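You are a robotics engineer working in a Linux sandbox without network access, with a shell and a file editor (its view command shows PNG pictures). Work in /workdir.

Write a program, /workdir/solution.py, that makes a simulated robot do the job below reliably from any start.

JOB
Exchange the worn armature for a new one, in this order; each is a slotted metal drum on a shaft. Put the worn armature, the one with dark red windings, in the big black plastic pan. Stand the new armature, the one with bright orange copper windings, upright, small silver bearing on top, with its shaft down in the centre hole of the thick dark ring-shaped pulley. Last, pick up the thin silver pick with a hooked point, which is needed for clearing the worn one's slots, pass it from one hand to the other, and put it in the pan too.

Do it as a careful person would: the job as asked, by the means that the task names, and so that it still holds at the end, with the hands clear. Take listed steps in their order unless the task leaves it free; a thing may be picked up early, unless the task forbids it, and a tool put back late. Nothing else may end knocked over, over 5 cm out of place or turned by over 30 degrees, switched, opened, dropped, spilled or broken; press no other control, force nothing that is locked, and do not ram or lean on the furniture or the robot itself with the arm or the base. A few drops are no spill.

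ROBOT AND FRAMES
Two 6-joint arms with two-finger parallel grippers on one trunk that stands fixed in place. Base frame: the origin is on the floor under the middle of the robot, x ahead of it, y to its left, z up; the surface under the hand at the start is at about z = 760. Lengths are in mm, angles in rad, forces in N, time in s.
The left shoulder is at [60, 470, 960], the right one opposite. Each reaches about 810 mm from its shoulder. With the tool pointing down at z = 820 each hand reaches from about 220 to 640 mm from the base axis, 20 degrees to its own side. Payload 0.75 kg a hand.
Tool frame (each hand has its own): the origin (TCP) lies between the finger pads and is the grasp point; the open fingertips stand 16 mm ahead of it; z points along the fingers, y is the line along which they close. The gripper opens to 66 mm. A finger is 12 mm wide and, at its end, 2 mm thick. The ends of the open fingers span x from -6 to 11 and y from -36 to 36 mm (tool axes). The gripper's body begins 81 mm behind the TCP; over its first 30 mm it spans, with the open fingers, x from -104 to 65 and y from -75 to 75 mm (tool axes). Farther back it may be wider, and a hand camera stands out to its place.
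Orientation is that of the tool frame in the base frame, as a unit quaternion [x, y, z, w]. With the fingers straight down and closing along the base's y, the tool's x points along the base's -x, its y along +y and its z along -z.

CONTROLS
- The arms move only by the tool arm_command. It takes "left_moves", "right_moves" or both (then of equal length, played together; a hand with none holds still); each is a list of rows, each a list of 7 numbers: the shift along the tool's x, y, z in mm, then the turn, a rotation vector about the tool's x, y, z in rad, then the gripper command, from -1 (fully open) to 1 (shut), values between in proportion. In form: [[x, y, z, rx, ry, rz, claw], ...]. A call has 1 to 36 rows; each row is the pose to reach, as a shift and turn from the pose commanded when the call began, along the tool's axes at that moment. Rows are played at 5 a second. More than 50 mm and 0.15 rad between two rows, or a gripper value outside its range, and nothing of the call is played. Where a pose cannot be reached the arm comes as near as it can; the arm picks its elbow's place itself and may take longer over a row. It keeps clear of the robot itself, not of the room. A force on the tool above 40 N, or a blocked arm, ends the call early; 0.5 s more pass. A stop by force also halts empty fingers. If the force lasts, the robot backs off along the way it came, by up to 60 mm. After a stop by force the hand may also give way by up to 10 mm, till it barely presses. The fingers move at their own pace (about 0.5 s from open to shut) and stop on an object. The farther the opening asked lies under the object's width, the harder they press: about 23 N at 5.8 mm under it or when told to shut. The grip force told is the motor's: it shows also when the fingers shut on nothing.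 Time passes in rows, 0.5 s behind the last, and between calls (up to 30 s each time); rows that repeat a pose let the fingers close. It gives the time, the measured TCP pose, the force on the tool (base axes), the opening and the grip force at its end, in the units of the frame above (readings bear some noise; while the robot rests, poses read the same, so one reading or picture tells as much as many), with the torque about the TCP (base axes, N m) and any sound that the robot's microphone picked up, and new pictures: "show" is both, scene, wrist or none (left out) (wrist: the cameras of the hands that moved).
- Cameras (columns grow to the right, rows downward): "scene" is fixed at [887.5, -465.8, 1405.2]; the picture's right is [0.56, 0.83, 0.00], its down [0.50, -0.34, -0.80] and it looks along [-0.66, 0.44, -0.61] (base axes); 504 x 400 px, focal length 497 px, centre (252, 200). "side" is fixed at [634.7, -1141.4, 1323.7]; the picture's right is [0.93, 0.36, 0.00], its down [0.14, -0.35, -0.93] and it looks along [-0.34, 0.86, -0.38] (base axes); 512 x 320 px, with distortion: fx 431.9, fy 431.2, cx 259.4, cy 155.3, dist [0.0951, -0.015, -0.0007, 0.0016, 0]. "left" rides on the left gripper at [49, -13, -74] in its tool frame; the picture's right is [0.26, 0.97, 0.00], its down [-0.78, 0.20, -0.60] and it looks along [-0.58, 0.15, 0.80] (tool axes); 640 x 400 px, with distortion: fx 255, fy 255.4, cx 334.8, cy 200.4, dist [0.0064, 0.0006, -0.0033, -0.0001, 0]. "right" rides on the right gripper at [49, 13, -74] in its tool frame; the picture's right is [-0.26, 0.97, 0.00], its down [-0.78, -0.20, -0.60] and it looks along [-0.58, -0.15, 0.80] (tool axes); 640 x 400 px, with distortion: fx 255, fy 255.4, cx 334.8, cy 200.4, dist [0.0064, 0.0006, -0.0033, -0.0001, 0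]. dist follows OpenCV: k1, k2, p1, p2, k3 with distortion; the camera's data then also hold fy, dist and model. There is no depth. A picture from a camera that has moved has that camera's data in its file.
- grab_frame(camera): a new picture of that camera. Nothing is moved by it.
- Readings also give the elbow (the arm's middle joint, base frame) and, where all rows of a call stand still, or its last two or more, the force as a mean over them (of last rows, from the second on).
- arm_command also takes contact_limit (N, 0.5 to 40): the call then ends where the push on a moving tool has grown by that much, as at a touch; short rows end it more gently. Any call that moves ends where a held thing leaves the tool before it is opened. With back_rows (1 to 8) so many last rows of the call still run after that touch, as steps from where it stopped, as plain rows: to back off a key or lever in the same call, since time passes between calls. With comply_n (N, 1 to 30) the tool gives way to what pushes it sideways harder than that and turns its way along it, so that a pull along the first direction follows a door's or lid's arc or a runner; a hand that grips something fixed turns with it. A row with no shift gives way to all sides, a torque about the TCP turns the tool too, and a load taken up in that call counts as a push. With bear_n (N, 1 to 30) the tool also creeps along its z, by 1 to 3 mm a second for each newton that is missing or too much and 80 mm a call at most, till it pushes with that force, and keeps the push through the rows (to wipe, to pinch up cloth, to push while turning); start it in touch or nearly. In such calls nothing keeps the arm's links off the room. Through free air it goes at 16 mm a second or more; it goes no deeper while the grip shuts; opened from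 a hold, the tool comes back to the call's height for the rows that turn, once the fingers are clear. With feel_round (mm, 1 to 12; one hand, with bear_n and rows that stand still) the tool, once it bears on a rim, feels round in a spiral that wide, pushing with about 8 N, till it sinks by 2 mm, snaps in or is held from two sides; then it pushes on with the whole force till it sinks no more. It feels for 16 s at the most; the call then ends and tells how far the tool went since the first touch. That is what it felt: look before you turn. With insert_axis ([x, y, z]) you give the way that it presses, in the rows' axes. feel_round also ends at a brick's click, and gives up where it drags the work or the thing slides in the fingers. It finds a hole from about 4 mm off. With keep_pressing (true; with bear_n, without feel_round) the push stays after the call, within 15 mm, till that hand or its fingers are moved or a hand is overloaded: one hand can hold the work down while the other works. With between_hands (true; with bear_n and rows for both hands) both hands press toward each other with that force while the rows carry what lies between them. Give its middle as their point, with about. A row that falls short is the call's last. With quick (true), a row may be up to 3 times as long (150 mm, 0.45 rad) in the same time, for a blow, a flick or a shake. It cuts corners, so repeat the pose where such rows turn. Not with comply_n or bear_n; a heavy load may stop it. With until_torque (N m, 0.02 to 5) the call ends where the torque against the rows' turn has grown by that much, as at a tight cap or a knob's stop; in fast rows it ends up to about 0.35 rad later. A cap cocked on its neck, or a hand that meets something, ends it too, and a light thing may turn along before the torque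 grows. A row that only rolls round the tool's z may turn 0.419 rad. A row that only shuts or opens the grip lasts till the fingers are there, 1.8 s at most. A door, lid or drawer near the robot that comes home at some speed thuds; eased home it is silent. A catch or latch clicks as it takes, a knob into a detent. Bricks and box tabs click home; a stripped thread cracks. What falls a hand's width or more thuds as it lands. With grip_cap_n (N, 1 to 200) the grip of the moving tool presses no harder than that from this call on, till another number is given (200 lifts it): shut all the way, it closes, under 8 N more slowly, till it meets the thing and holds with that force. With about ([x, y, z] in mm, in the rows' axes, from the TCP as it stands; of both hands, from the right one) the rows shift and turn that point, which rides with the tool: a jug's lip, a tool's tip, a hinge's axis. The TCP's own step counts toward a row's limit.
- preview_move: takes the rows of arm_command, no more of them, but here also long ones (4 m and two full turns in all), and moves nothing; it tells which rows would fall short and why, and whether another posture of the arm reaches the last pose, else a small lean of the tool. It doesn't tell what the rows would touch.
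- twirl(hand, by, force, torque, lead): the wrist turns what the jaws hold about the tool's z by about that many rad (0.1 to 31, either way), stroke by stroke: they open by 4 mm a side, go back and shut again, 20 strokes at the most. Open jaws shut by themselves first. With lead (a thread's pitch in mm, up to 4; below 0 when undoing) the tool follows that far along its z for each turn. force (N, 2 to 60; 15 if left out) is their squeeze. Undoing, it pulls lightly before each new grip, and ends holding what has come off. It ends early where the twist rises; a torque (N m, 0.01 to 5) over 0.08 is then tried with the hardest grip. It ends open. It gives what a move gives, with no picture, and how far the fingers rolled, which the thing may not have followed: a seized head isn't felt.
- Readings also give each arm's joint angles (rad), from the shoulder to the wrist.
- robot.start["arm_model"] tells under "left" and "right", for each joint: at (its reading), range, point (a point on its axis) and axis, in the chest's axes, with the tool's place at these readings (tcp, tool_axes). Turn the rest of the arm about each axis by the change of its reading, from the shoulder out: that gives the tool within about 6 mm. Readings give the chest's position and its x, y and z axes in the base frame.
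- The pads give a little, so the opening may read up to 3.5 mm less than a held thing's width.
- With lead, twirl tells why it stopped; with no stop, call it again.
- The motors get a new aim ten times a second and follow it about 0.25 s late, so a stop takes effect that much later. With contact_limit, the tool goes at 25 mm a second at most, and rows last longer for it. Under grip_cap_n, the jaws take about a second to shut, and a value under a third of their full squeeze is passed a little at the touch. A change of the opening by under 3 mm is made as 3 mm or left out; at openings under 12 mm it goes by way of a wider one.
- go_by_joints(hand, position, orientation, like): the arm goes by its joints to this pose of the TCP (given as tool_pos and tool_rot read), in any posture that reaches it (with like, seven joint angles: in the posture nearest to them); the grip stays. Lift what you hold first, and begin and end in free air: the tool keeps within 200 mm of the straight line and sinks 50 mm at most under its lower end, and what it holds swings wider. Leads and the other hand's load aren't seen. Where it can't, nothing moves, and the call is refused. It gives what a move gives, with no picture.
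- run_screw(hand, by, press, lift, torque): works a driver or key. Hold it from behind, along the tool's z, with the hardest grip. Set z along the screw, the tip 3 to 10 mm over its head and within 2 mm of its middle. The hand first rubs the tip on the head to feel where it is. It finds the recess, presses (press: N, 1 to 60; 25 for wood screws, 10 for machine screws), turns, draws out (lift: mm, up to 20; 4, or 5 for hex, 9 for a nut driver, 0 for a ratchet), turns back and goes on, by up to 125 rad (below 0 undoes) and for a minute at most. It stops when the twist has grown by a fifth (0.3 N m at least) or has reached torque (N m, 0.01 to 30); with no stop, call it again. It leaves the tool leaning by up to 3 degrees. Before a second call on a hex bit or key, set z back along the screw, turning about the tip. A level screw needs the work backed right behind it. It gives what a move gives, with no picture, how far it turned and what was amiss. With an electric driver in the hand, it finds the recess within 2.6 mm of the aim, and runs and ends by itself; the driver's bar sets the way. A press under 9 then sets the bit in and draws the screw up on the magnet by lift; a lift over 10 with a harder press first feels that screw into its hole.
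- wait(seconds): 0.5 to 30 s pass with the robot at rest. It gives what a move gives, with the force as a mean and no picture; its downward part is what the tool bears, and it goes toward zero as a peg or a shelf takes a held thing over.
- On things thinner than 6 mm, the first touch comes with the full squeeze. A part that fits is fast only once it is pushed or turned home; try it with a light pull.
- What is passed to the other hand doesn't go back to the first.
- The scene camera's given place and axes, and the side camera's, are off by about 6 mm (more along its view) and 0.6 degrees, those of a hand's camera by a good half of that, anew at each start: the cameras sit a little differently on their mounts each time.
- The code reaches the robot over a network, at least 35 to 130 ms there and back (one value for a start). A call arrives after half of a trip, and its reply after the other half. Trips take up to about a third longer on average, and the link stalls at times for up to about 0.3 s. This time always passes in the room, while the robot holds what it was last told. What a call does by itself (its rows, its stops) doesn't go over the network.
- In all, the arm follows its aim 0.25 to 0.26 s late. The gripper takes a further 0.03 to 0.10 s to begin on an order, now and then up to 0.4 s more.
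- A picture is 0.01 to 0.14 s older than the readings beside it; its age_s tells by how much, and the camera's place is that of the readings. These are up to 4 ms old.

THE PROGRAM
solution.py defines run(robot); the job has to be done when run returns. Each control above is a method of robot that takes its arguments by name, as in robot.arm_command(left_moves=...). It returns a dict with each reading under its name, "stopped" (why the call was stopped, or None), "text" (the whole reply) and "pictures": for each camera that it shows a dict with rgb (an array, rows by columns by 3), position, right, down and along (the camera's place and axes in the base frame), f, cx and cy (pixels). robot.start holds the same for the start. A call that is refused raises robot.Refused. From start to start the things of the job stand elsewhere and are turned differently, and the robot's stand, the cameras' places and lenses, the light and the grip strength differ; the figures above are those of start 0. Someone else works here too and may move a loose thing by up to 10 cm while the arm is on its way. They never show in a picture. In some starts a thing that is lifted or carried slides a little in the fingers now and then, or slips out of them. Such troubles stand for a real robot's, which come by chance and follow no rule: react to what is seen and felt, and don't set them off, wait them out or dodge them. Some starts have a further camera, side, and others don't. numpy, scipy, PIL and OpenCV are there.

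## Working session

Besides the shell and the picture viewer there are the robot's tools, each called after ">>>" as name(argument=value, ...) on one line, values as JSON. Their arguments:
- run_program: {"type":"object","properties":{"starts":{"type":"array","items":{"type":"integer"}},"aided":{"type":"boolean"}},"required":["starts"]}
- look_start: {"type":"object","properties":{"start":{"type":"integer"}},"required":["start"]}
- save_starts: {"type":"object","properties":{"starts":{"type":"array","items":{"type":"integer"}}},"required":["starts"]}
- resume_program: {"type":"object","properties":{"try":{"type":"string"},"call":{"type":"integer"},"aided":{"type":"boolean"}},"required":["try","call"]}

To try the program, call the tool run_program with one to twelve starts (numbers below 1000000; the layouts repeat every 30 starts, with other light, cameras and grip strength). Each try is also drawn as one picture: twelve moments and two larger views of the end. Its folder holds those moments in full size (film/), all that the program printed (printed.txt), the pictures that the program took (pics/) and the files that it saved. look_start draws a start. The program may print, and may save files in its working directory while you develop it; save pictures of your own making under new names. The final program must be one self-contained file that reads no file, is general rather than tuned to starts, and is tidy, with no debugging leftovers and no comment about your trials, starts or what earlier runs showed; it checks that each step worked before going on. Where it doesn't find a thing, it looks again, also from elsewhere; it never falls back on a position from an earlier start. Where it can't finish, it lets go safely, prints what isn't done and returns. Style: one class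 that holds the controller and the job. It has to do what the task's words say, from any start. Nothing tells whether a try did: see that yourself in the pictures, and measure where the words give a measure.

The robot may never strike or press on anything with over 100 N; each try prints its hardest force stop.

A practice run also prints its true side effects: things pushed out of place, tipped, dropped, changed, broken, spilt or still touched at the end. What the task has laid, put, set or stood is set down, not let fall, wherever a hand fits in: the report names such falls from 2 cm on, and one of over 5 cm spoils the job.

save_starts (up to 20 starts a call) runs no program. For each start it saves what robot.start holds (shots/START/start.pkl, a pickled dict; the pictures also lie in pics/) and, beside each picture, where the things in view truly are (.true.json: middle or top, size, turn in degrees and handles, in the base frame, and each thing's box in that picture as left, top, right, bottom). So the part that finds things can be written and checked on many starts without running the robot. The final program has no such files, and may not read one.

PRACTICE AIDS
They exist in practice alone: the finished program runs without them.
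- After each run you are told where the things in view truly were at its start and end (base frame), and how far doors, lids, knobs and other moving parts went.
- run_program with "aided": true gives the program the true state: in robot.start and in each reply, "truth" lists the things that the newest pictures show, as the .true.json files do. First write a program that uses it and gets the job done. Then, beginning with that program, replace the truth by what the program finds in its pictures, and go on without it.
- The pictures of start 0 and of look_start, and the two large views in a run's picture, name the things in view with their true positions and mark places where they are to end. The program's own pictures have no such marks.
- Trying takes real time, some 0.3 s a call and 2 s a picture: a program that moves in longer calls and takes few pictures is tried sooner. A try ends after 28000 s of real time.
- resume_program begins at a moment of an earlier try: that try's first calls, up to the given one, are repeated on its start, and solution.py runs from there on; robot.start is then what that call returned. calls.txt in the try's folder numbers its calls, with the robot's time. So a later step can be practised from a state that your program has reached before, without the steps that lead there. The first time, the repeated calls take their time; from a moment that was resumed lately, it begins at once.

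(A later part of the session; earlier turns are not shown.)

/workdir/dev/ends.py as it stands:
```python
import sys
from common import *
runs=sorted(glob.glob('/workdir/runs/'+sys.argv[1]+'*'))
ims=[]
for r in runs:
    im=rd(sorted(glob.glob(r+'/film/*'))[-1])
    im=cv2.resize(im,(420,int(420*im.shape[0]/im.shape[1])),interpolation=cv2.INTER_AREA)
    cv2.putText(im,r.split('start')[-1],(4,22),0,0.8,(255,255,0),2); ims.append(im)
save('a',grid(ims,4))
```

View /workdir/view/a.png

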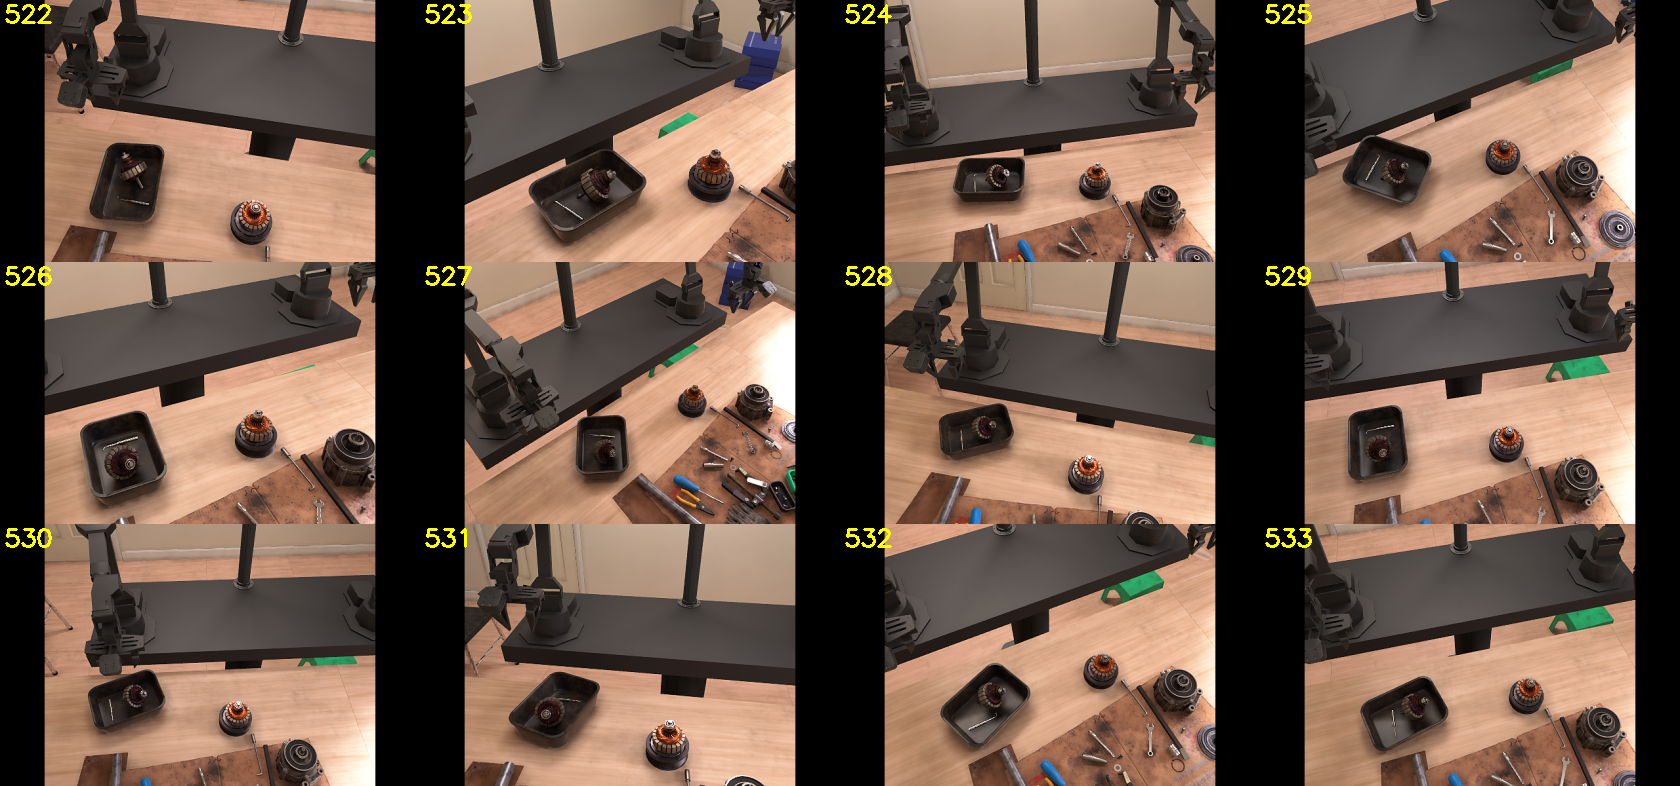

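>>> run_program(starts=[564,565,566,567,568,569,570,571,572,573,574,575])

```text
start 564: the program ran to its end; ended at 217 s after 127 calls; force stops 0; side effects: none; picture: runs/054_start564/film.png
truly, at the start (base frame, mm): armature middle [403.0, -87.0, 815.0], turned 90.0 degrees; drain pan middle [349.0, -284.0, 789.0], turned 10.0 degrees; new armature middle [420.0, 209.0, 815.0], turned -96.0 degrees; pulley bore top [420.0, 50.0, 763.0], turned -90.0 degrees; hook pick middle [289.0, -73.0, 764.0], turned -167.0 degrees; armature bearing middle [403.0, -87.0, 859.0], turned to -0.0 degrees (shut 0.0, open 360.0); new armature bearing middle [420.0, 209.0, 859.0], turned to 0.0 degrees (shut 0.0, open 360.0); scorched slot wedge middle [392.0, -120.0, 829.0], turned 90.0 degrees; scorched slot wedge middle [423.0, -115.0, 829.0], turned 90.0 degrees; slot wedge middle [403.0, -122.0, 814.0], turned 90.0 degrees; slot wedge middle [414.0, -120.0, 814.0], turned 90.0 degrees; slot wedge middle [375.0, -67.0, 814.0], turned 90.0 degrees; slot wedge middle [383.0, -59.0, 814.0], turned 90.0 degrees; slot wedge middle [392.0, -54.0, 814.0], turned 90.0 degrees; pulley middle [420.0, 50.0, 778.0], turned -90.0 degrees; pulley bearing middle [420.0, 50.0, 781.0], turned to -0.0 degrees (shut 0.0, open 360.0)
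truly, at the end (base frame, mm): armature middle [395.0, -283.0, 801.0], turned 113.0 degrees; drain pan middle [350.0, -284.0, 789.0], turned 10.0 degrees; new armature middle [420.0, 52.0, 818.0], turned -109.0 degrees; pulley bore top [420.0, 50.0, 763.0], turned -90.0 degrees; hook pick middle [304.0, -289.0, 771.0], turned 105.0 degrees; slot wedge middle [382.0, -301.0, 828.0], turned 113.0 degrees; slot wedge middle [390.0, -308.0, 825.0], turned 113.0 degrees; slot wedge middle [375.0, -293.0, 828.0], turned 113.0 degrees; scorched slot wedge middle [408.0, -304.0, 829.0], turned 113.0 degrees; slot wedge middle [370.0, -283.0, 825.0], turned 113.0 degrees; slot wedge middle [367.0, -266.0, 813.0], turned 113.0 degrees; scorched slot wedge middle [427.0, -300.0, 805.0], turned 113.0 degrees; armature bearing middle [422.0, -260.0, 827.0], turned to -12.5 degrees (shut 0.0, open 360.0); slot wedge middle [370.0, -260.0, 805.0], turned 113.0 degrees; slot wedge middle [375.0, -256.0, 796.0], turned 113.0 degrees; compressor shaft middle [576.0, 204.0, 878.0], turned to -0.0 degrees (shut 0.0, open 360.0)
truly, parts that move: armature bearing turns from 0 (shut) to 360 (open) degrees: -0 at the start, -12.5 to 0.7 on the way, -12.5 at the end; new armature bearing turns from 0 (shut) to 360 (open) degrees: 0 at the start, 0 to 0 on the way, 0 at the end; pulley bearing turns from 0 (shut) to 360 (open) degrees: -0 at the start, -0 to -0 on the way, 0 at the end; long nose pliers handle turns from 0 (shut) to 32 (open) degrees: 0 at the start, 0 to 0 on the way, 0 at the end; compressor shaft turns from 0 (shut) to 360 (open) degrees: -0 at the start, -0 to -0 on the way, -0 at the end
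Done.

start 565: the program ran to its end; ended at 300 s after 164 calls; force stops 0; side effects: none; picture: runs/054_start565/film.png
truly, at the start (base frame, mm): armature middle [436.0, -72.0, 815.0], turned -73.0 degrees; drain pan middle [337.0, -262.0, 789.0], turned 102.0 degrees; new armature middle [362.0, 274.0, 815.0], turned 146.0 degrees; pulley bore top [470.0, 50.0, 763.0], turned -90.0 degrees; hook pick middle [292.0, 49.0, 764.0], turned 0.0 degrees; armature bearing middle [436.0, -72.0, 859.0], turned to -0.0 degrees (shut 0.0, open 360.0); new armature bearing middle [362.0, 274.0, 859.0], turned to -0.0 degrees (shut 0.0, open 360.0); scorched slot wedge middle [409.0, -51.0, 829.0], turned -73.0 degrees; slot wedge middle [403.0, -61.0, 814.0], turned -73.0 degrees; scorched slot wedge middle [437.0, -38.0, 829.0], turned -73.0 degrees; slot wedge middle [416.0, -44.0, 814.0], turned -73.0 degrees; slot wedge middle [426.0, -39.0, 814.0], turned -73.0 degrees; pulley middle [470.0, 50.0, 778.0], turned -90.0 degrees; pulley bearing middle [470.0, 50.0, 781.0], turned to -0.0 degrees (shut 0.0, open 360.0); compressor shaft middle [626.0, 204.0, 878.0], turned to -0.0 degrees (shut 0.0, open 360.0); socket wrench middle [584.0, 100.0, 768.0], turned 4.0 degrees
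truly, at the end (base frame, mm): armature middle [332.0, -235.0, 801.0], turned -41.0 degrees; drain pan middle [337.0, -262.0, 789.0], turned 102.0 degrees; new armature middle [470.0, 50.0, 818.0], turned 162.0 degrees; pulley bore top [470.0, 50.0, 763.0], turned -90.0 degrees; hook pick middle [348.0, -306.0, 771.0], turned 15.0 degrees; slot wedge middle [336.0, -257.0, 827.0], turned -41.0 degrees; slot wedge middle [326.0, -255.0, 828.0], turned -41.0 degrees; slot wedge middle [346.0, -257.0, 823.0], turned -41.0 degrees; slot wedge middle [316.0, -251.0, 826.0], turned -41.0 degrees; slot wedge middle [307.0, -245.0, 822.0], turned -41.0 degrees; armature bearing middle [343.0, -201.0, 828.0], turned to -0.0 degrees (shut 0.0, open 360.0); slot wedge middle [363.0, -232.0, 785.0], turned -41.0 degrees; slot wedge middle [349.0, -220.0, 774.0], turned -41.0 degrees; compressor shaft middle [626.0, 204.0, 878.0], turned to -0.0 degrees (shut 0.0, open 360.0); compressor middle [630.0, 211.0, 820.0], turned -90.0 degrees; new armature bearing middle [470.0, 50.0, 862.0], turned to 0.1 degrees (shut 0.0, open 360.0)
truly, parts that move: armature bearing turns from 0 (shut) to 360 (open) degrees: -0 at the start, -0 to -0 on the way, -0 at the end; new armature bearing turns from 0 (shut) to 360 (open) degrees: -0 at the start, -0 to 0.1 on the way, 0.1 at the end; pulley bearing turns from 0 (shut) to 360 (open) degrees: -0 at the start, -0 to -0 on the way, 0 at the end; compressor shaft turns from 0 (shut) to 360 (open) degrees: -0 at the start, -0 to -0 on the way, -0 at the end; long nose pliers handle turns from 0 (shut) to 32 (open) degrees: 0 at the start, 0 to 0 on the way, 0 at the end; puller tip slides from -50 (shut) to 20 (open) mm: -0 at the start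, -0 to -0 on the way, -0 at the end
The worn armature slipped out of the fingers.
The pick slipped out of the fingers.
Done.

start 566: the program ran to its end; ended at 371 s after 181 calls; force stops 0; side effects: none; picture: runs/054_start566/film.png
truly, at the start (base frame, mm): armature middle [482.0, -172.0, 815.0], turned 161.0 degrees; drain pan middle [385.0, -441.0, 789.0], turned -111.0 degrees; new armature middle [373.0, 55.0, 815.0], turned -4.0 degrees; pulley bore top [470.0, -50.0, 763.0], turned -90.0 degrees; hook pick middle [362.0, -105.0, 764.0], turned -75.0 degrees; new armature bearing middle [373.0, 55.0, 859.0], turned to -0.0 degrees (shut 0.0, open 360.0); pulley middle [470.0, -50.0, 778.0], turned -90.0 degrees; pulley bearing middle [470.0, -50.0, 781.0], turned to -0.0 degrees (shut 0.0, open 360.0); armature bearing middle [482.0, -172.0, 859.0], turned to -0.0 degrees (shut 0.0, open 360.0); slot wedge middle [455.0, -151.0, 814.0], turned 161.0 degrees; slot wedge middle [449.0, -161.0, 814.0], turned 161.0 degrees; compressor shaft middle [626.0, 104.0, 878.0], turned to -0.0 degrees (shut 0.0, open 360.0); socket wrench middle [584.0, 0.0, 768.0], turned 4.0 degrees; compressor middle [630.0, 111.0, 820.0], turned -90.0 degrees; cold chisel middle [679.0, 34.0, 770.0], turned 1.0 degrees; extension bar middle [664.0, -156.0, 770.0], turned -164.0 degrees
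truly, at the end (base frame, mm): armature middle [388.0, -412.0, 801.0], turned 157.0 degrees; drain pan middle [383.0, -443.0, 789.0], turned -111.0 degrees; new armature middle [466.0, -46.0, 818.0], turned 146.0 degrees; hook pick middle [380.0, -489.0, 772.0], turned 146.0 degrees; slot wedge middle [370.0, -425.0, 828.0], turned 157.0 degrees; slot wedge middle [379.0, -432.0, 828.0], turned 157.0 degrees; armature bearing middle [411.0, -385.0, 827.0], turned to -0.0 degrees (shut 0.0, open 360.0); slot wedge middle [364.0, -417.0, 825.0], turned 157.0 degrees; slot wedge middle [360.0, -408.0, 820.0], turned 157.0 degrees; scorched slot wedge middle [423.0, -423.0, 805.0], turned 157.0 degrees; slot wedge middle [370.0, -386.0, 788.0], turned 157.0 degrees; screwdriver middle [720.0, -301.0, 778.0], turned 17.0 degrees; new armature bearing middle [466.0, -46.0, 862.0], turned to 22.0 degrees (shut 0.0, open 360.0); long nose pliers handle middle [732.0, -328.0, 770.0], turned to 0.0 degrees (shut 0.0, open 32.0); long nose pliers middle [745.0, -341.0, 770.0], turned 14.0 degrees; pulley middle [470.0, -50.0, 778.0], turned -90.0 degrees
truly, parts that move: new armature bearing turns from 0 (shut) to 360 (open) degrees: -0 at the start, -0 to 22.9 on the way, 22 at the end; pulley bearing turns from 0 (shut) to 360 (open) degrees: -0 at the start, -0 to -0 on the way, 0 at the end; armature bearing turns from 0 (shut) to 360 (open) degrees: -0 at the start, -0 to -0 on the way, -0 at the end; compressor shaft turns from 0 (shut) to 360 (open) degrees: -0 at the start, -0 to -0 on the way, -0 at the end; long nose pliers handle turns from 0 (shut) to 32 (open) degrees: 0 at the start, 0 to 0 on the way, 0 at the end
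The new armature slipped out of the fingers.
The new armature slipped out of the fingers.
The new armature is no longer where it was.
Done.

start 567: the program ran to its end; ended at 243 s after 124 calls; force stops 0; side effects: none; picture: runs/054_start567/film.png
truly, at the start (base frame, mm): armature middle [462.0, -15.0, 815.0], turned -66.0 degrees; drain pan middle [356.0, -277.0, 789.0], turned 30.0 degrees; new armature middle [343.0, 302.0, 815.0], turned -128.0 degrees; pulley bore top [420.0, 100.0, 763.0], turned -90.0 degrees; hook pick middle [267.0, -29.0, 764.0], turned 112.0 degrees; new armature bearing middle [343.0, 302.0, 859.0], turned to -0.0 degrees (shut 0.0, open 360.0); armature bearing middle [462.0, -15.0, 859.0], turned to -0.0 degrees (shut 0.0, open 360.0); pulley middle [420.0, 100.0, 778.0], turned -90.0 degrees; pulley bearing middle [420.0, 100.0, 781.0], turned to -0.0 degrees (shut 0.0, open 360.0); compressor shaft middle [576.0, 254.0, 878.0], turned to -0.0 degrees (shut 0.0, open 360.0); socket wrench middle [534.0, 150.0, 768.0], turned 4.0 degrees; compressor middle [580.0, 261.0, 820.0], turned -90.0 degrees; screwdriver middle [670.0, -151.0, 778.0], turned 17.0 degrees; extension bar middle [614.0, -6.0, 770.0], turned -164.0 degrees; cold chisel middle [629.0, 183.0, 770.0], turned 1.0 degrees; deep socket middle [642.0, -45.0, 773.0], turned -129.0 degrees
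truly, at the end (base frame, mm): armature middle [387.0, -259.0, 801.0], turned -55.0 degrees; drain pan middle [362.0, -276.0, 789.0], turned 30.0 degrees; new armature middle [415.0, 104.0, 818.0], turned -143.0 degrees; pulley bore top [420.0, 100.0, 763.0], turned -90.0 degrees; hook pick middle [309.0, -307.0, 772.0], turned 101.0 degrees; slot wedge middle [377.0, -278.0, 828.0], turned -55.0 degrees; slot wedge middle [387.0, -283.0, 826.0], turned -55.0 degrees; slot wedge middle [369.0, -271.0, 827.0], turned -55.0 degrees; slot wedge middle [362.0, -264.0, 824.0], turned -55.0 degrees; scorched slot wedge middle [365.0, -232.0, 811.0], turned -55.0 degrees; armature bearing middle [407.0, -230.0, 828.0], turned to 0.1 degrees (shut 0.0, open 360.0); slot wedge middle [362.0, -237.0, 793.0], turned -55.0 degrees; scorched slot wedge middle [385.0, -224.0, 788.0], turned -55.0 degrees; compressor shaft middle [576.0, 254.0, 878.0], turned to -0.0 degrees (shut 0.0, open 360.0); compressor middle [580.0, 261.0, 820.0], turned -90.0 degrees; new armature bearing middle [415.0, 104.0, 862.0], turned to 0.0 degrees (shut 0.0, open 360.0)
truly, parts that move: new armature bearing turns from 0 (shut) to 360 (open) degrees: -0 at the start, -0 to -0 on the way, 0 at the end; armature bearing turns from 0 (shut) to 360 (open) degrees: -0 at the start, -0 to 0.1 on the way, 0.1 at the end; pulley bearing turns from 0 (shut) to 360 (open) degrees: -0 at the start, -0 to -0 on the way, -0 at the end; compressor shaft turns from 0 (shut) to 360 (open) degrees: -0 at the start, -0 to -0 on the way, -0 at the end; long nose pliers handle turns from 0 (shut) to 32 (open) degrees: 0 at the start, 0 to 0 on the way, 0 at the end
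Done.

start 568: the program ran to its end; ended at 333 s after 168 calls; force stops 0; side effects: none; picture: runs/054_start568/film.png
truly, at the start (base frame, mm): armature middle [433.0, -61.0, 815.0], turned -83.0 degrees; drain pan middle [369.0, -245.0, 789.0], turned 73.0 degrees; new armature middle [385.0, 322.0, 815.0], turned -53.0 degrees; pulley bore top [470.0, 50.0, 763.0], turned -90.0 degrees; hook pick middle [323.0, 189.0, 764.0], turned 156.0 degrees; new armature bearing middle [385.0, 322.0, 859.0], turned to -0.0 degrees (shut 0.0, open 360.0); armature bearing middle [433.0, -61.0, 859.0], turned to -0.0 degrees (shut 0.0, open 360.0); scorched slot wedge middle [409.0, -36.0, 829.0], turned -83.0 degrees; slot wedge middle [403.0, -45.0, 814.0], turned -83.0 degrees; scorched slot wedge middle [439.0, -27.0, 829.0], turned -83.0 degrees; slot wedge middle [418.0, -30.0, 814.0], turned -83.0 degrees; slot wedge middle [429.0, -27.0, 814.0], turned -83.0 degrees; pulley middle [470.0, 50.0, 778.0], turned -90.0 degrees; pulley bearing middle [470.0, 50.0, 781.0], turned to -0.0 degrees (shut 0.0, open 360.0); compressor shaft middle [626.0, 204.0, 878.0], turned to -0.0 degrees (shut 0.0, open 360.0); socket wrench middle [584.0, 100.0, 768.0], turned 4.0 degrees
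truly, at the end (base frame, mm): armature middle [388.0, -226.0, 801.0], turned -71.0 degrees; drain pan middle [369.0, -245.0, 789.0], turned 73.0 degrees; new armature middle [469.0, 52.0, 818.0], turned 32.0 degrees; hook pick middle [350.0, -305.0, 772.0], turned 146.0 degrees; slot wedge middle [380.0, -247.0, 827.0], turned -71.0 degrees; slot wedge middle [389.0, -253.0, 823.0], turned -71.0 degrees; slot wedge middle [372.0, -240.0, 828.0], turned -71.0 degrees; slot wedge middle [366.0, -232.0, 827.0], turned -71.0 degrees; armature bearing middle [414.0, -202.0, 828.0], turned to -0.0 degrees (shut 0.0, open 360.0); scorched slot wedge middle [373.0, -193.0, 809.0], turned -71.0 degrees; slot wedge middle [370.0, -198.0, 792.0], turned -71.0 degrees; scorched slot wedge middle [395.0, -192.0, 787.0], turned -71.0 degrees; compressor shaft middle [626.0, 204.0, 878.0], turned to -0.0 degrees (shut 0.0, open 360.0); compressor middle [630.0, 211.0, 820.0], turned -90.0 degrees
truly, parts that move: new armature bearing turns from 0 (shut) to 360 (open) degrees: -0 at the start, -17.4 to -0 on the way, -14.4 at the end; armature bearing turns from 0 (shut) to 360 (open) degrees: -0 at the start, -0 to -0 on the way, -0 at the end; pulley bearing turns from 0 (shut) to 360 (open) degrees: -0 at the start, -0 to -0 on the way, -0 at the end; compressor shaft turns from 0 (shut) to 360 (open) degrees: -0 at the start, -0 to -0 on the way, -0 at the end; long nose pliers handle turns from 0 (shut) to 32 (open) degrees: 0 at the start, 0 to 0 on the way, 0 at the end
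The new armature slipped out of the fingers.
Done.

start 569: the program ran to its end; ended at 259 s after 139 calls; force stops 0; side effects: none; picture: runs/054_start569/film.png
truly, at the start (base frame, mm): armature middle [445.0, -27.0, 815.0], turned 172.0 degrees; drain pan middle [329.0, -294.0, 789.0], turned -55.0 degrees; new armature middle [358.0, 375.0, 815.0], turned 5.0 degrees; pulley bore top [420.0, 100.0, 763.0], turned -90.0 degrees; hook pick middle [315.0, 102.0, 764.0], turned -100.0 degrees; armature bearing middle [445.0, -27.0, 859.0], turned to -0.0 degrees (shut 0.0, open 360.0); slot wedge middle [420.0, -3.0, 814.0], turned 172.0 degrees; slot wedge middle [429.0, 3.0, 814.0], turned 172.0 degrees; scorched slot wedge middle [476.0, -42.0, 829.0], turned 172.0 degrees; slot wedge middle [439.0, 7.0, 814.0], turned 172.0 degrees; new armature bearing middle [358.0, 375.0, 859.0], turned to -0.0 degrees (shut 0.0, open 360.0); compressor shaft middle [576.0, 254.0, 878.0], turned to -0.0 degrees (shut 0.0, open 360.0); pulley middle [420.0, 100.0, 778.0], turned -90.0 degrees; pulley bearing middle [420.0, 100.0, 781.0], turned to -0.0 degrees (shut 0.0, open 360.0); compressor middle [580.0, 261.0, 820.0], turned -90.0 degrees; socket wrench middle [534.0, 150.0, 768.0], turned 4.0 degrees
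truly, at the end (base frame, mm): armature middle [316.0, -276.0, 801.0], turned -156.0 degrees; drain pan middle [333.0, -296.0, 789.0], turned -55.0 degrees; new armature middle [423.0, 101.0, 818.0], turned -46.0 degrees; hook pick middle [365.0, -340.0, 768.0], turned 64.0 degrees; slot wedge middle [316.0, -298.0, 828.0], turned -156.0 degrees; slot wedge middle [305.0, -297.0, 827.0], turned -156.0 degrees; slot wedge middle [326.0, -297.0, 826.0], turned -156.0 degrees; slot wedge middle [295.0, -294.0, 823.0], turned -156.0 degrees; armature bearing middle [316.0, -241.0, 828.0], turned to -0.2 degrees (shut 0.0, open 360.0); scorched slot wedge middle [348.0, -259.0, 801.0], turned -156.0 degrees; compressor shaft middle [576.0, 254.0, 878.0], turned to -0.0 degrees (shut 0.0, open 360.0); compressor middle [580.0, 261.0, 820.0], turned -90.0 degrees; new armature bearing middle [423.0, 101.0, 862.0], turned to 0.1 degrees (shut 0.0, open 360.0); pulley middle [420.0, 100.0, 778.0], turned -90.0 degrees; pulley bearing middle [420.0, 100.0, 781.0], turned to 0.0 degrees (shut 0.0, open 360.0); socket wrench middle [534.0, 150.0, 768.0], turned 4.0 degrees
truly, parts that move: armature bearing turns from 0 (shut) to 360 (open) degrees: -0 at the start, -0.2 to -0 on the way, -0.2 at the end; new armature bearing turns from 0 (shut) to 360 (open) degrees: -0 at the start, -0 to 0.1 on the way, 0.1 at the end; compressor shaft turns from 0 (shut) to 360 (open) degrees: -0 at the start, -0 to -0 on the way, -0 at the end; pulley bearing turns from 0 (shut) to 360 (open) degrees: -0 at the start, -0 to -0 on the way, 0 at the end; puller tip slides from -50 (shut) to 20 (open) mm: -0 at the start, -0 to -0 on the way, -0 at the end; long nose pliers handle turns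 from 0 (shut) to 32 (open) degrees: 0 at the start, 0 to 0 on the way, 0 at the end
The new armature is no longer where it was.
Done.

start 570: the program ran to its end; ended at 333 s after 172 calls; force stops 0; side effects: none; picture: runs/054_start570/film.png
truly, at the start (base frame, mm): armature middle [409.0, -88.0, 815.0], turned 0.0 degrees; drain pan middle [332.0, -273.0, 789.0], turned 74.0 degrees; new armature middle [329.0, 314.0, 815.0], turned -54.0 degrees; pulley bore top [420.0, 50.0, 763.0], turned -90.0 degrees; hook pick middle [310.0, -19.0, 764.0], turned 41.0 degrees; armature bearing middle [409.0, -88.0, 859.0], turned to -0.0 degrees (shut 0.0, open 360.0); scorched slot wedge middle [381.0, -108.0, 829.0], turned 0.0 degrees; scorched slot wedge middle [376.0, -77.0, 829.0], turned 0.0 degrees; new armature bearing middle [329.0, 314.0, 859.0], turned to -0.0 degrees (shut 0.0, open 360.0); slot wedge middle [381.0, -68.0, 814.0], turned 0.0 degrees; slot wedge middle [389.0, -60.0, 814.0], turned 0.0 degrees; pulley middle [420.0, 50.0, 778.0], turned -90.0 degrees; pulley bearing middle [420.0, 50.0, 781.0], turned to -0.0 degrees (shut 0.0, open 360.0); compressor shaft middle [576.0, 204.0, 878.0], turned to -0.0 degrees (shut 0.0, open 360.0); socket wrench middle [534.0, 100.0, 768.0], turned 4.0 degrees; compressor middle [580.0, 211.0, 820.0], turned -90.0 degrees
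truly, at the end (base frame, mm): armature middle [337.0, -240.0, 801.0], turned -6.0 degrees; drain pan middle [335.0, -267.0, 789.0], turned 74.0 degrees; new armature middle [420.0, 50.0, 818.0], turned -126.0 degrees; hook pick middle [316.0, -327.0, 772.0], turned 150.0 degrees; slot wedge middle [334.0, -262.0, 828.0], turned -6.0 degrees; slot wedge middle [344.0, -264.0, 825.0], turned -6.0 degrees; slot wedge middle [324.0, -257.0, 828.0], turned -6.0 degrees; scorched slot wedge middle [320.0, -240.0, 834.0], turned -6.0 degrees; armature bearing middle [351.0, -207.0, 827.0], turned to 0.0 degrees (shut 0.0, open 360.0); slot wedge middle [312.0, -220.0, 788.0], turned -6.0 degrees; compressor shaft middle [576.0, 204.0, 878.0], turned to -0.0 degrees (shut 0.0, open 360.0); compressor middle [580.0, 211.0, 820.0], turned -90.0 degrees; new armature bearing middle [420.0, 50.0, 862.0], turned to -9.3 degrees (shut 0.0, open 360.0); screwdriver middle [670.0, -201.0, 778.0], turned 17.0 degrees
truly, parts that move: armature bearing turns from 0 (shut) to 360 (open) degrees: -0 at the start, -0 to -0 on the way, 0 at the end; new armature bearing turns from 0 (shut) to 360 (open) degrees: -0 at the start, -11.2 to -0 on the way, -9.3 at the end; pulley bearing turns from 0 (shut) to 360 (open) degrees: -0 at the start, -0 to -0 on the way, 0 at the end; compressor shaft turns from 0 (shut) to 360 (open) degrees: -0 at the start, -0 to -0 on the way, -0 at the end; long nose pliers handle turns from 0 (shut) to 32 (open) degrees: 0 at the start, 0 to 0 on the way, 0 at the end
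The new armature is no longer where it was.
Done.

start 571: the program ran to its end; ended at 260 s after 139 calls; force stops 0; side effects: none; picture: runs/054_start571/film.png
truly, at the start (base frame, mm): armature middle [423.0, -33.0, 815.0], turned 0.0 degrees; drain pan middle [287.0, -233.0, 789.0], turned -100.0 degrees; new armature middle [357.0, 238.0, 815.0], turned -99.0 degrees; pulley bore top [420.0, 100.0, 763.0], turned -90.0 degrees; hook pick middle [295.0, -32.0, 764.0], turned -128.0 degrees; armature bearing middle [423.0, -33.0, 859.0], turned to -0.0 degrees (shut 0.0, open 360.0); scorched slot wedge middle [395.0, -53.0, 829.0], turned 0.0 degrees; scorched slot wedge middle [390.0, -22.0, 829.0], turned 0.0 degrees; new armature bearing middle [357.0, 238.0, 859.0], turned to -0.0 degrees (shut 0.0, open 360.0); pulley middle [420.0, 100.0, 778.0], turned -90.0 degrees; pulley bearing middle [420.0, 100.0, 781.0], turned to -0.0 degrees (shut 0.0, open 360.0); compressor shaft middle [576.0, 254.0, 878.0], turned to -0.0 degrees (shut 0.0, open 360.0); socket wrench middle [534.0, 150.0, 768.0], turned 4.0 degrees; screwdriver middle [670.0, -151.0, 778.0], turned 17.0 degrees; compressor middle [580.0, 261.0, 820.0], turned -90.0 degrees; extension bar middle [614.0, -6.0, 770.0], turned -164.0 degrees
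truly, at the end (base frame, mm): armature middle [281.0, -202.0, 801.0], turned -21.0 degrees; drain pan middle [287.0, -233.0, 789.0], turned -100.0 degrees; new armature middle [420.0, 103.0, 818.0], turned -106.0 degrees; hook pick middle [261.0, -277.0, 768.0], turned -2.0 degrees; armature bearing middle [303.0, -173.0, 827.0], turned to 7.6 degrees (shut 0.0, open 360.0); compressor shaft middle [576.0, 254.0, 878.0], turned to -0.0 degrees (shut 0.0, open 360.0); compressor middle [580.0, 261.0, 820.0], turned -90.0 degrees; new armature bearing middle [420.0, 103.0, 862.0], turned to -0.0 degrees (shut 0.0, open 360.0); pulley middle [420.0, 100.0, 778.0], turned -90.0 degrees; pulley bearing middle [420.0, 100.0, 781.0], turned to -0.0 degrees (shut 0.0, open 360.0); socket wrench middle [534.0, 150.0, 768.0], turned 4.0 degrees
truly, parts that move: armature bearing turns from 0 (shut) to 360 (open) degrees: -0 at the start, -0.1 to 7.6 on the way, 7.6 at the end; new armature bearing turns from 0 (shut) to 360 (open) degrees: -0 at the start, -0 to -0 on the way, -0 at the end; pulley bearing turns from 0 (shut) to 360 (open) degrees: -0 at the start, -0 to -0 on the way, -0 at the end; compressor shaft turns from 0 (shut) to 360 (open) degrees: -0 at the start, -0 to -0 on the way, -0 at the end; puller tip slides from -50 (shut) to 20 (open) mm: -0 at the start, -0 to -0 on the way, -0 at the end
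The worn armature slipped out of the fingers.
Done.

start 572: the program ran to its end; ended at 352 s after 195 calls; force stops 0; side effects: none; picture: runs/054_start572/film.png
truly, at the start (base frame, mm): armature middle [438.0, -172.0, 815.0], turned 28.0 degrees; drain pan middle [374.0, -364.0, 789.0], turned -12.0 degrees; new armature middle [337.0, 91.0, 815.0], turned 83.0 degrees; pulley bore top [470.0, -50.0, 763.0], turned -90.0 degrees; hook pick middle [331.0, -94.0, 764.0], turned -139.0 degrees; new armature bearing middle [337.0, 91.0, 859.0], turned to 0.0 degrees (shut 0.0, open 360.0); scorched slot wedge middle [423.0, -203.0, 829.0], turned 28.0 degrees; armature bearing middle [438.0, -172.0, 859.0], turned to -0.0 degrees (shut 0.0, open 360.0); slot wedge middle [433.0, -206.0, 814.0], turned 28.0 degrees; slot wedge middle [444.0, -206.0, 814.0], turned 28.0 degrees; slot wedge middle [414.0, -197.0, 814.0], turned 28.0 degrees; scorched slot wedge middle [404.0, -178.0, 829.0], turned 28.0 degrees; pulley middle [470.0, -50.0, 778.0], turned -90.0 degrees; pulley bearing middle [470.0, -50.0, 781.0], turned to -0.0 degrees (shut 0.0, open 360.0); compressor shaft middle [626.0, 104.0, 878.0], turned to -0.0 degrees (shut 0.0, open 360.0); screwdriver middle [720.0, -301.0, 778.0], turned 17.0 degrees
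truly, at the end (base frame, mm): armature middle [341.0, -362.0, 801.0], turned -20.0 degrees; drain pan middle [378.0, -363.0, 789.0], turned -12.0 degrees; new armature middle [470.0, -49.0, 818.0], turned 103.0 degrees; hook pick middle [431.0, -367.0, 771.0], turned 87.0 degrees; slot wedge middle [352.0, -387.0, 822.0], turned -20.0 degrees; slot wedge middle [358.0, -379.0, 826.0], turned -20.0 degrees; slot wedge middle [345.0, -393.0, 816.0], turned -20.0 degrees; slot wedge middle [362.0, -369.0, 828.0], turned -20.0 degrees; armature bearing middle [307.0, -352.0, 828.0], turned to -0.0 degrees (shut 0.0, open 360.0); slot wedge middle [362.0, -340.0, 818.0], turned -20.0 degrees; scorched slot wedge middle [309.0, -373.0, 786.0], turned -20.0 degrees; slot wedge middle [358.0, -333.0, 810.0], turned -20.0 degrees; slot wedge middle [352.0, -329.0, 802.0], turned -20.0 degrees; slot wedge middle [346.0, -329.0, 793.0], turned -20.0 degrees
truly, parts that move: new armature bearing turns from 0 (shut) to 360 (open) degrees: 0 at the start, 0 to 5.8 on the way, 5.7 at the end; armature bearing turns from 0 (shut) to 360 (open) degrees: -0 at the start, -0 to -0 on the way, -0 at the end; pulley bearing turns from 0 (shut) to 360 (open) degrees: -0 at the start, -0 to -0 on the way, 0 at the end; compressor shaft turns from 0 (shut) to 360 (open) degrees: -0 at the start, -0 to -0 on the way, -0 at the end; long nose pliers handle turns from 0 (shut) to 32 (open) degrees: 0 at the start, 0 to 0 on the way, 0 at the end; puller tip slides from -50 (shut) to 20 (open) mm: -0 at the start, -0 to -0 on the way, -0 at the end
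The new armature slipped out of the fingers.
The new armature slipped out of the fingers.
Done.

start 573: the program ran to its end; ended at 221 s after 119 calls; force stops 0; side effects: none; picture: runs/054_start573/film.png
truly, at the start (base frame, mm): armature middle [503.0, -97.0, 815.0], turned 54.0 degrees; drain pan middle [408.0, -324.0, 789.0], turned 149.0 degrees; new armature middle [366.0, 290.0, 815.0], turned -51.0 degrees; pulley bore top [470.0, 50.0, 763.0], turned -90.0 degrees; hook pick middle [318.0, 79.0, 764.0], turned -71.0 degrees; scorched slot wedge middle [475.0, -117.0, 829.0], turned 54.0 degrees; armature bearing middle [503.0, -97.0, 859.0], turned to -0.0 degrees (shut 0.0, open 360.0); scorched slot wedge middle [503.0, -132.0, 829.0], turned 54.0 degrees; new armature bearing middle [366.0, 290.0, 859.0], turned to -0.0 degrees (shut 0.0, open 360.0); pulley middle [470.0, 50.0, 778.0], turned -90.0 degrees; pulley bearing middle [470.0, 50.0, 781.0], turned to -0.0 degrees (shut 0.0, open 360.0); compressor shaft middle [626.0, 204.0, 878.0], turned to -0.0 degrees (shut 0.0, open 360.0); socket wrench middle [584.0, 100.0, 768.0], turned 4.0 degrees; compressor middle [630.0, 211.0, 820.0], turned -90.0 degrees; screwdriver middle [720.0, -201.0, 778.0], turned 17.0 degrees; extension bar middle [664.0, -56.0, 770.0], turned -164.0 degrees
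truly, at the end (base frame, mm): armature middle [428.0, -336.0, 801.0], turned 38.0 degrees; drain pan middle [412.0, -326.0, 789.0], turned 149.0 degrees; new armature middle [471.0, 50.0, 818.0], turned -96.0 degrees; hook pick middle [361.0, -291.0, 768.0], turned 63.0 degrees; armature bearing middle [464.0, -335.0, 828.0], turned to 0.0 degrees (shut 0.0, open 360.0); slot wedge middle [425.0, -302.0, 803.0], turned 38.0 degrees; compressor shaft middle [626.0, 204.0, 878.0], turned to -0.0 degrees (shut 0.0, open 360.0); compressor middle [630.0, 211.0, 820.0], turned -90.0 degrees; new armature bearing middle [471.0, 50.0, 862.0], turned to 0.0 degrees (shut 0.0, open 360.0)
truly, parts that move: armature bearing turns from 0 (shut) to 360 (open) degrees: -0 at the start, -0 to -0 on the way, 0 at the end; new armature bearing turns from 0 (shut) to 360 (open) degrees: -0 at the start, -0 to -0 on the way, 0 at the end; pulley bearing turns from 0 (shut) to 360 (open) degrees: -0 at the start, -0 to -0 on the way, 0 at the end; compressor shaft turns from 0 (shut) to 360 (open) degrees: -0 at the start, -0 to -0 on the way, -0 at the end; long nose pliers handle turns from 0 (shut) to 32 (open) degrees: 0 at the start, 0 to 0 on the way, 0 at the end; puller tip slides from -50 (shut) to 20 (open) mm: -0 at the start, -0 to -0 on the way, -0 at the end
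Done.

start 574: the program ran to its end; ended at 307 s after 161 calls; force stops 0; side effects: none; picture: runs/054_start574/film.png
truly, at the start (base frame, mm): armature middle [437.0, -55.0, 815.0], turned 2.0 degrees; drain pan middle [344.0, -217.0, 789.0], turned 16.0 degrees; new armature middle [361.0, 243.0, 815.0], turned 6.0 degrees; pulley bore top [420.0, 100.0, 763.0], turned -90.0 degrees; hook pick middle [250.0, 6.0, 764.0], turned -94.0 degrees; new armature bearing middle [361.0, 243.0, 859.0], turned to -0.0 degrees (shut 0.0, open 360.0); armature bearing middle [437.0, -55.0, 859.0], turned to -0.0 degrees (shut 0.0, open 360.0); scorched slot wedge middle [410.0, -76.0, 829.0], turned 2.0 degrees; scorched slot wedge middle [404.0, -46.0, 829.0], turned 2.0 degrees; pulley middle [420.0, 100.0, 778.0], turned -90.0 degrees; pulley bearing middle [420.0, 100.0, 781.0], turned to -0.0 degrees (shut 0.0, open 360.0); compressor shaft middle [576.0, 254.0, 878.0], turned to -0.0 degrees (shut 0.0, open 360.0); socket wrench middle [534.0, 150.0, 768.0], turned 4.0 degrees; compressor middle [580.0, 261.0, 820.0], turned -90.0 degrees
truly, at the end (base frame, mm): armature middle [361.0, -210.0, 801.0], turned -22.0 degrees; drain pan middle [344.0, -217.0, 789.0], turned 16.0 degrees; new armature middle [422.0, 100.0, 818.0], turned -2.0 degrees; hook pick middle [287.0, -222.0, 768.0], turned -75.0 degrees; slot wedge middle [361.0, -234.0, 825.0], turned -22.0 degrees; slot wedge middle [352.0, -230.0, 828.0], turned -22.0 degrees; slot wedge middle [371.0, -237.0, 820.0], turned -22.0 degrees; slot wedge middle [344.0, -223.0, 828.0], turned -22.0 degrees; scorched slot wedge middle [345.0, -205.0, 834.0], turned -22.0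 degrees; armature bearing middle [384.0, -182.0, 827.0], turned to 0.0 degrees (shut 0.0, open 360.0); scorched slot wedge middle [340.0, -182.0, 814.0], turned -22.0 degrees; slot wedge middle [336.0, -186.0, 796.0], turned -22.0 degrees; compressor shaft middle [576.0, 254.0, 878.0], turned to -0.0 degrees (shut 0.0, open 360.0); slot wedge middle [343.0, -184.0, 788.0], turned -22.0 degrees; compressor middle [580.0, 261.0, 820.0], turned -90.0 degrees; new armature bearing middle [422.0, 100.0, 862.0], turned to -0.0 degrees (shut 0.0, open 360.0)
truly, parts that move: new armature bearing turns from 0 (shut) to 360 (open) degrees: -0 at the start, -0 to -0 on the way, -0 at the end; armature bearing turns from 0 (shut) to 360 (open) degrees: -0 at the start, -0 to -0 on the way, 0 at the end; pulley bearing turns from 0 (shut) to 360 (open) degrees: -0 at the start, -0 to -0 on the way, -0 at the end; compressor shaft turns from 0 (shut) to 360 (open) degrees: -0 at the start, -0 to -0 on the way, -0 at the end; long nose pliers handle turns from 0 (shut) to 32 (open) degrees: 0 at the start, 0 to 0 on the way, 0 at the end; puller tip slides from -50 (shut) to 20 (open) mm: -0 at the start, -0 to -0 on the way, -0 at the end
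Done.

start 575: the program ran to its end; ended at 249 s after 133 calls; force stops 0; side effects: none; picture: runs/054_start575/film.png
truly, at the start (base frame, mm): armature middle [428.0, -242.0, 815.0], turned -179.0 degrees; drain pan middle [339.0, -415.0, 789.0], turned -153.0 degrees; new armature middle [414.0, 25.0, 815.0], turned -8.0 degrees; pulley bore top [420.0, -100.0, 763.0], turned -90.0 degrees; hook pick middle [291.0, -86.0, 764.0], turned 153.0 degrees; new armature bearing middle [414.0, 25.0, 859.0], turned to 0.0 degrees (shut 0.0, open 360.0); armature bearing middle [428.0, -242.0, 859.0], turned to -0.0 degrees (shut 0.0, open 360.0); pulley middle [420.0, -100.0, 778.0], turned -90.0 degrees; pulley bearing middle [420.0, -100.0, 781.0], turned to -0.0 degrees (shut 0.0, open 360.0); slot wedge middle [395.0, -232.0, 814.0], turned -179.0 degrees; compressor shaft middle [576.0, 54.0, 878.0], turned to -0.0 degrees (shut 0.0, open 360.0); socket wrench middle [534.0, -50.0, 768.0], turned 4.0 degrees; compressor middle [580.0, 61.0, 820.0], turned -90.0 degrees; cold chisel middle [629.0, -17.0, 770.0], turned 1.0 degrees; screwdriver middle [670.0, -351.0, 778.0], turned 17.0 degrees; extension bar middle [614.0, -206.0, 770.0], turned -164.0 degrees
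truly, at the end (base frame, mm): armature middle [306.0, -433.0, 801.0], turned -160.0 degrees; drain pan middle [339.0, -415.0, 789.0], turned -153.0 degrees; new armature middle [421.0, -103.0, 818.0], turned -40.0 degrees; pulley bore top [420.0, -100.0, 763.0], turned -90.0 degrees; hook pick middle [373.0, -382.0, 772.0], turned 104.0 degrees; scorched slot wedge middle [306.0, -422.0, 836.0], turned -160.0 degrees; slot wedge middle [321.0, -417.0, 828.0], turned -160.0 degrees; scorched slot wedge middle [329.0, -442.0, 829.0], turned -160.0 degrees; slot wedge middle [302.0, -408.0, 825.0], turned -160.0 degrees; armature bearing middle [288.0, -464.0, 827.0], turned to 0.3 degrees (shut 0.0, open 360.0); slot wedge middle [293.0, -407.0, 820.0], turned -160.0 degrees; new armature bearing middle [421.0, -103.0, 862.0], turned to 0.1 degrees (shut 0.0, open 360.0); screwdriver middle [670.0, -351.0, 778.0], turned 17.0 degrees; pulley middle [420.0, -100.0, 778.0], turned -90.0 degrees; pulley bearing middle [420.0, -100.0, 781.0], turned to -0.0 degrees (shut 0.0, open 360.0); extension bar middle [614.0, -206.0, 770.0], turned -164.0 degrees
truly, parts that move: new armature bearing turns from 0 (shut) to 360 (open) degrees: 0 at the start, 0 to 0.1 on the way, 0.1 at the end; armature bearing turns from 0 (shut) to 360 (open) degrees: -0 at the start, -0 to 0.4 on the way, 0.3 at the end; pulley bearing turns from 0 (shut) to 360 (open) degrees: -0 at the start, -0 to -0 on the way, -0 at the end; compressor shaft turns from 0 (shut) to 360 (open) degrees: -0 at the start, -0 to -0 on the way, -0 at the end; puller tip slides from -50 (shut) to 20 (open) mm: -0 at the start, -0 to -0 on the way, -0 at the end; long nose pliers handle turns from 0 (shut)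 to 32 (open) degrees: 0 at the start, 0 to 0 on the way, 0 at the end
The new armature slipped out of the fingers.
Done.
```

```bash
cd /workdir/dev && python ends.py 054; ls -la /workdir/solution.py /workdir/view/a.png; wc /workdir/solution.py; diff /workdir/solution.py old3/solution.py && echo same
```

```text
-rw-r--r-- 1 agent agent   72881 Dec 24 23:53 /workdir/solution.py
-rw-r--r-- 1 agent agent 1453252 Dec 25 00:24 /workdir/view/a.png
 1483  9206 72881 /workdir/solution.py
same
```

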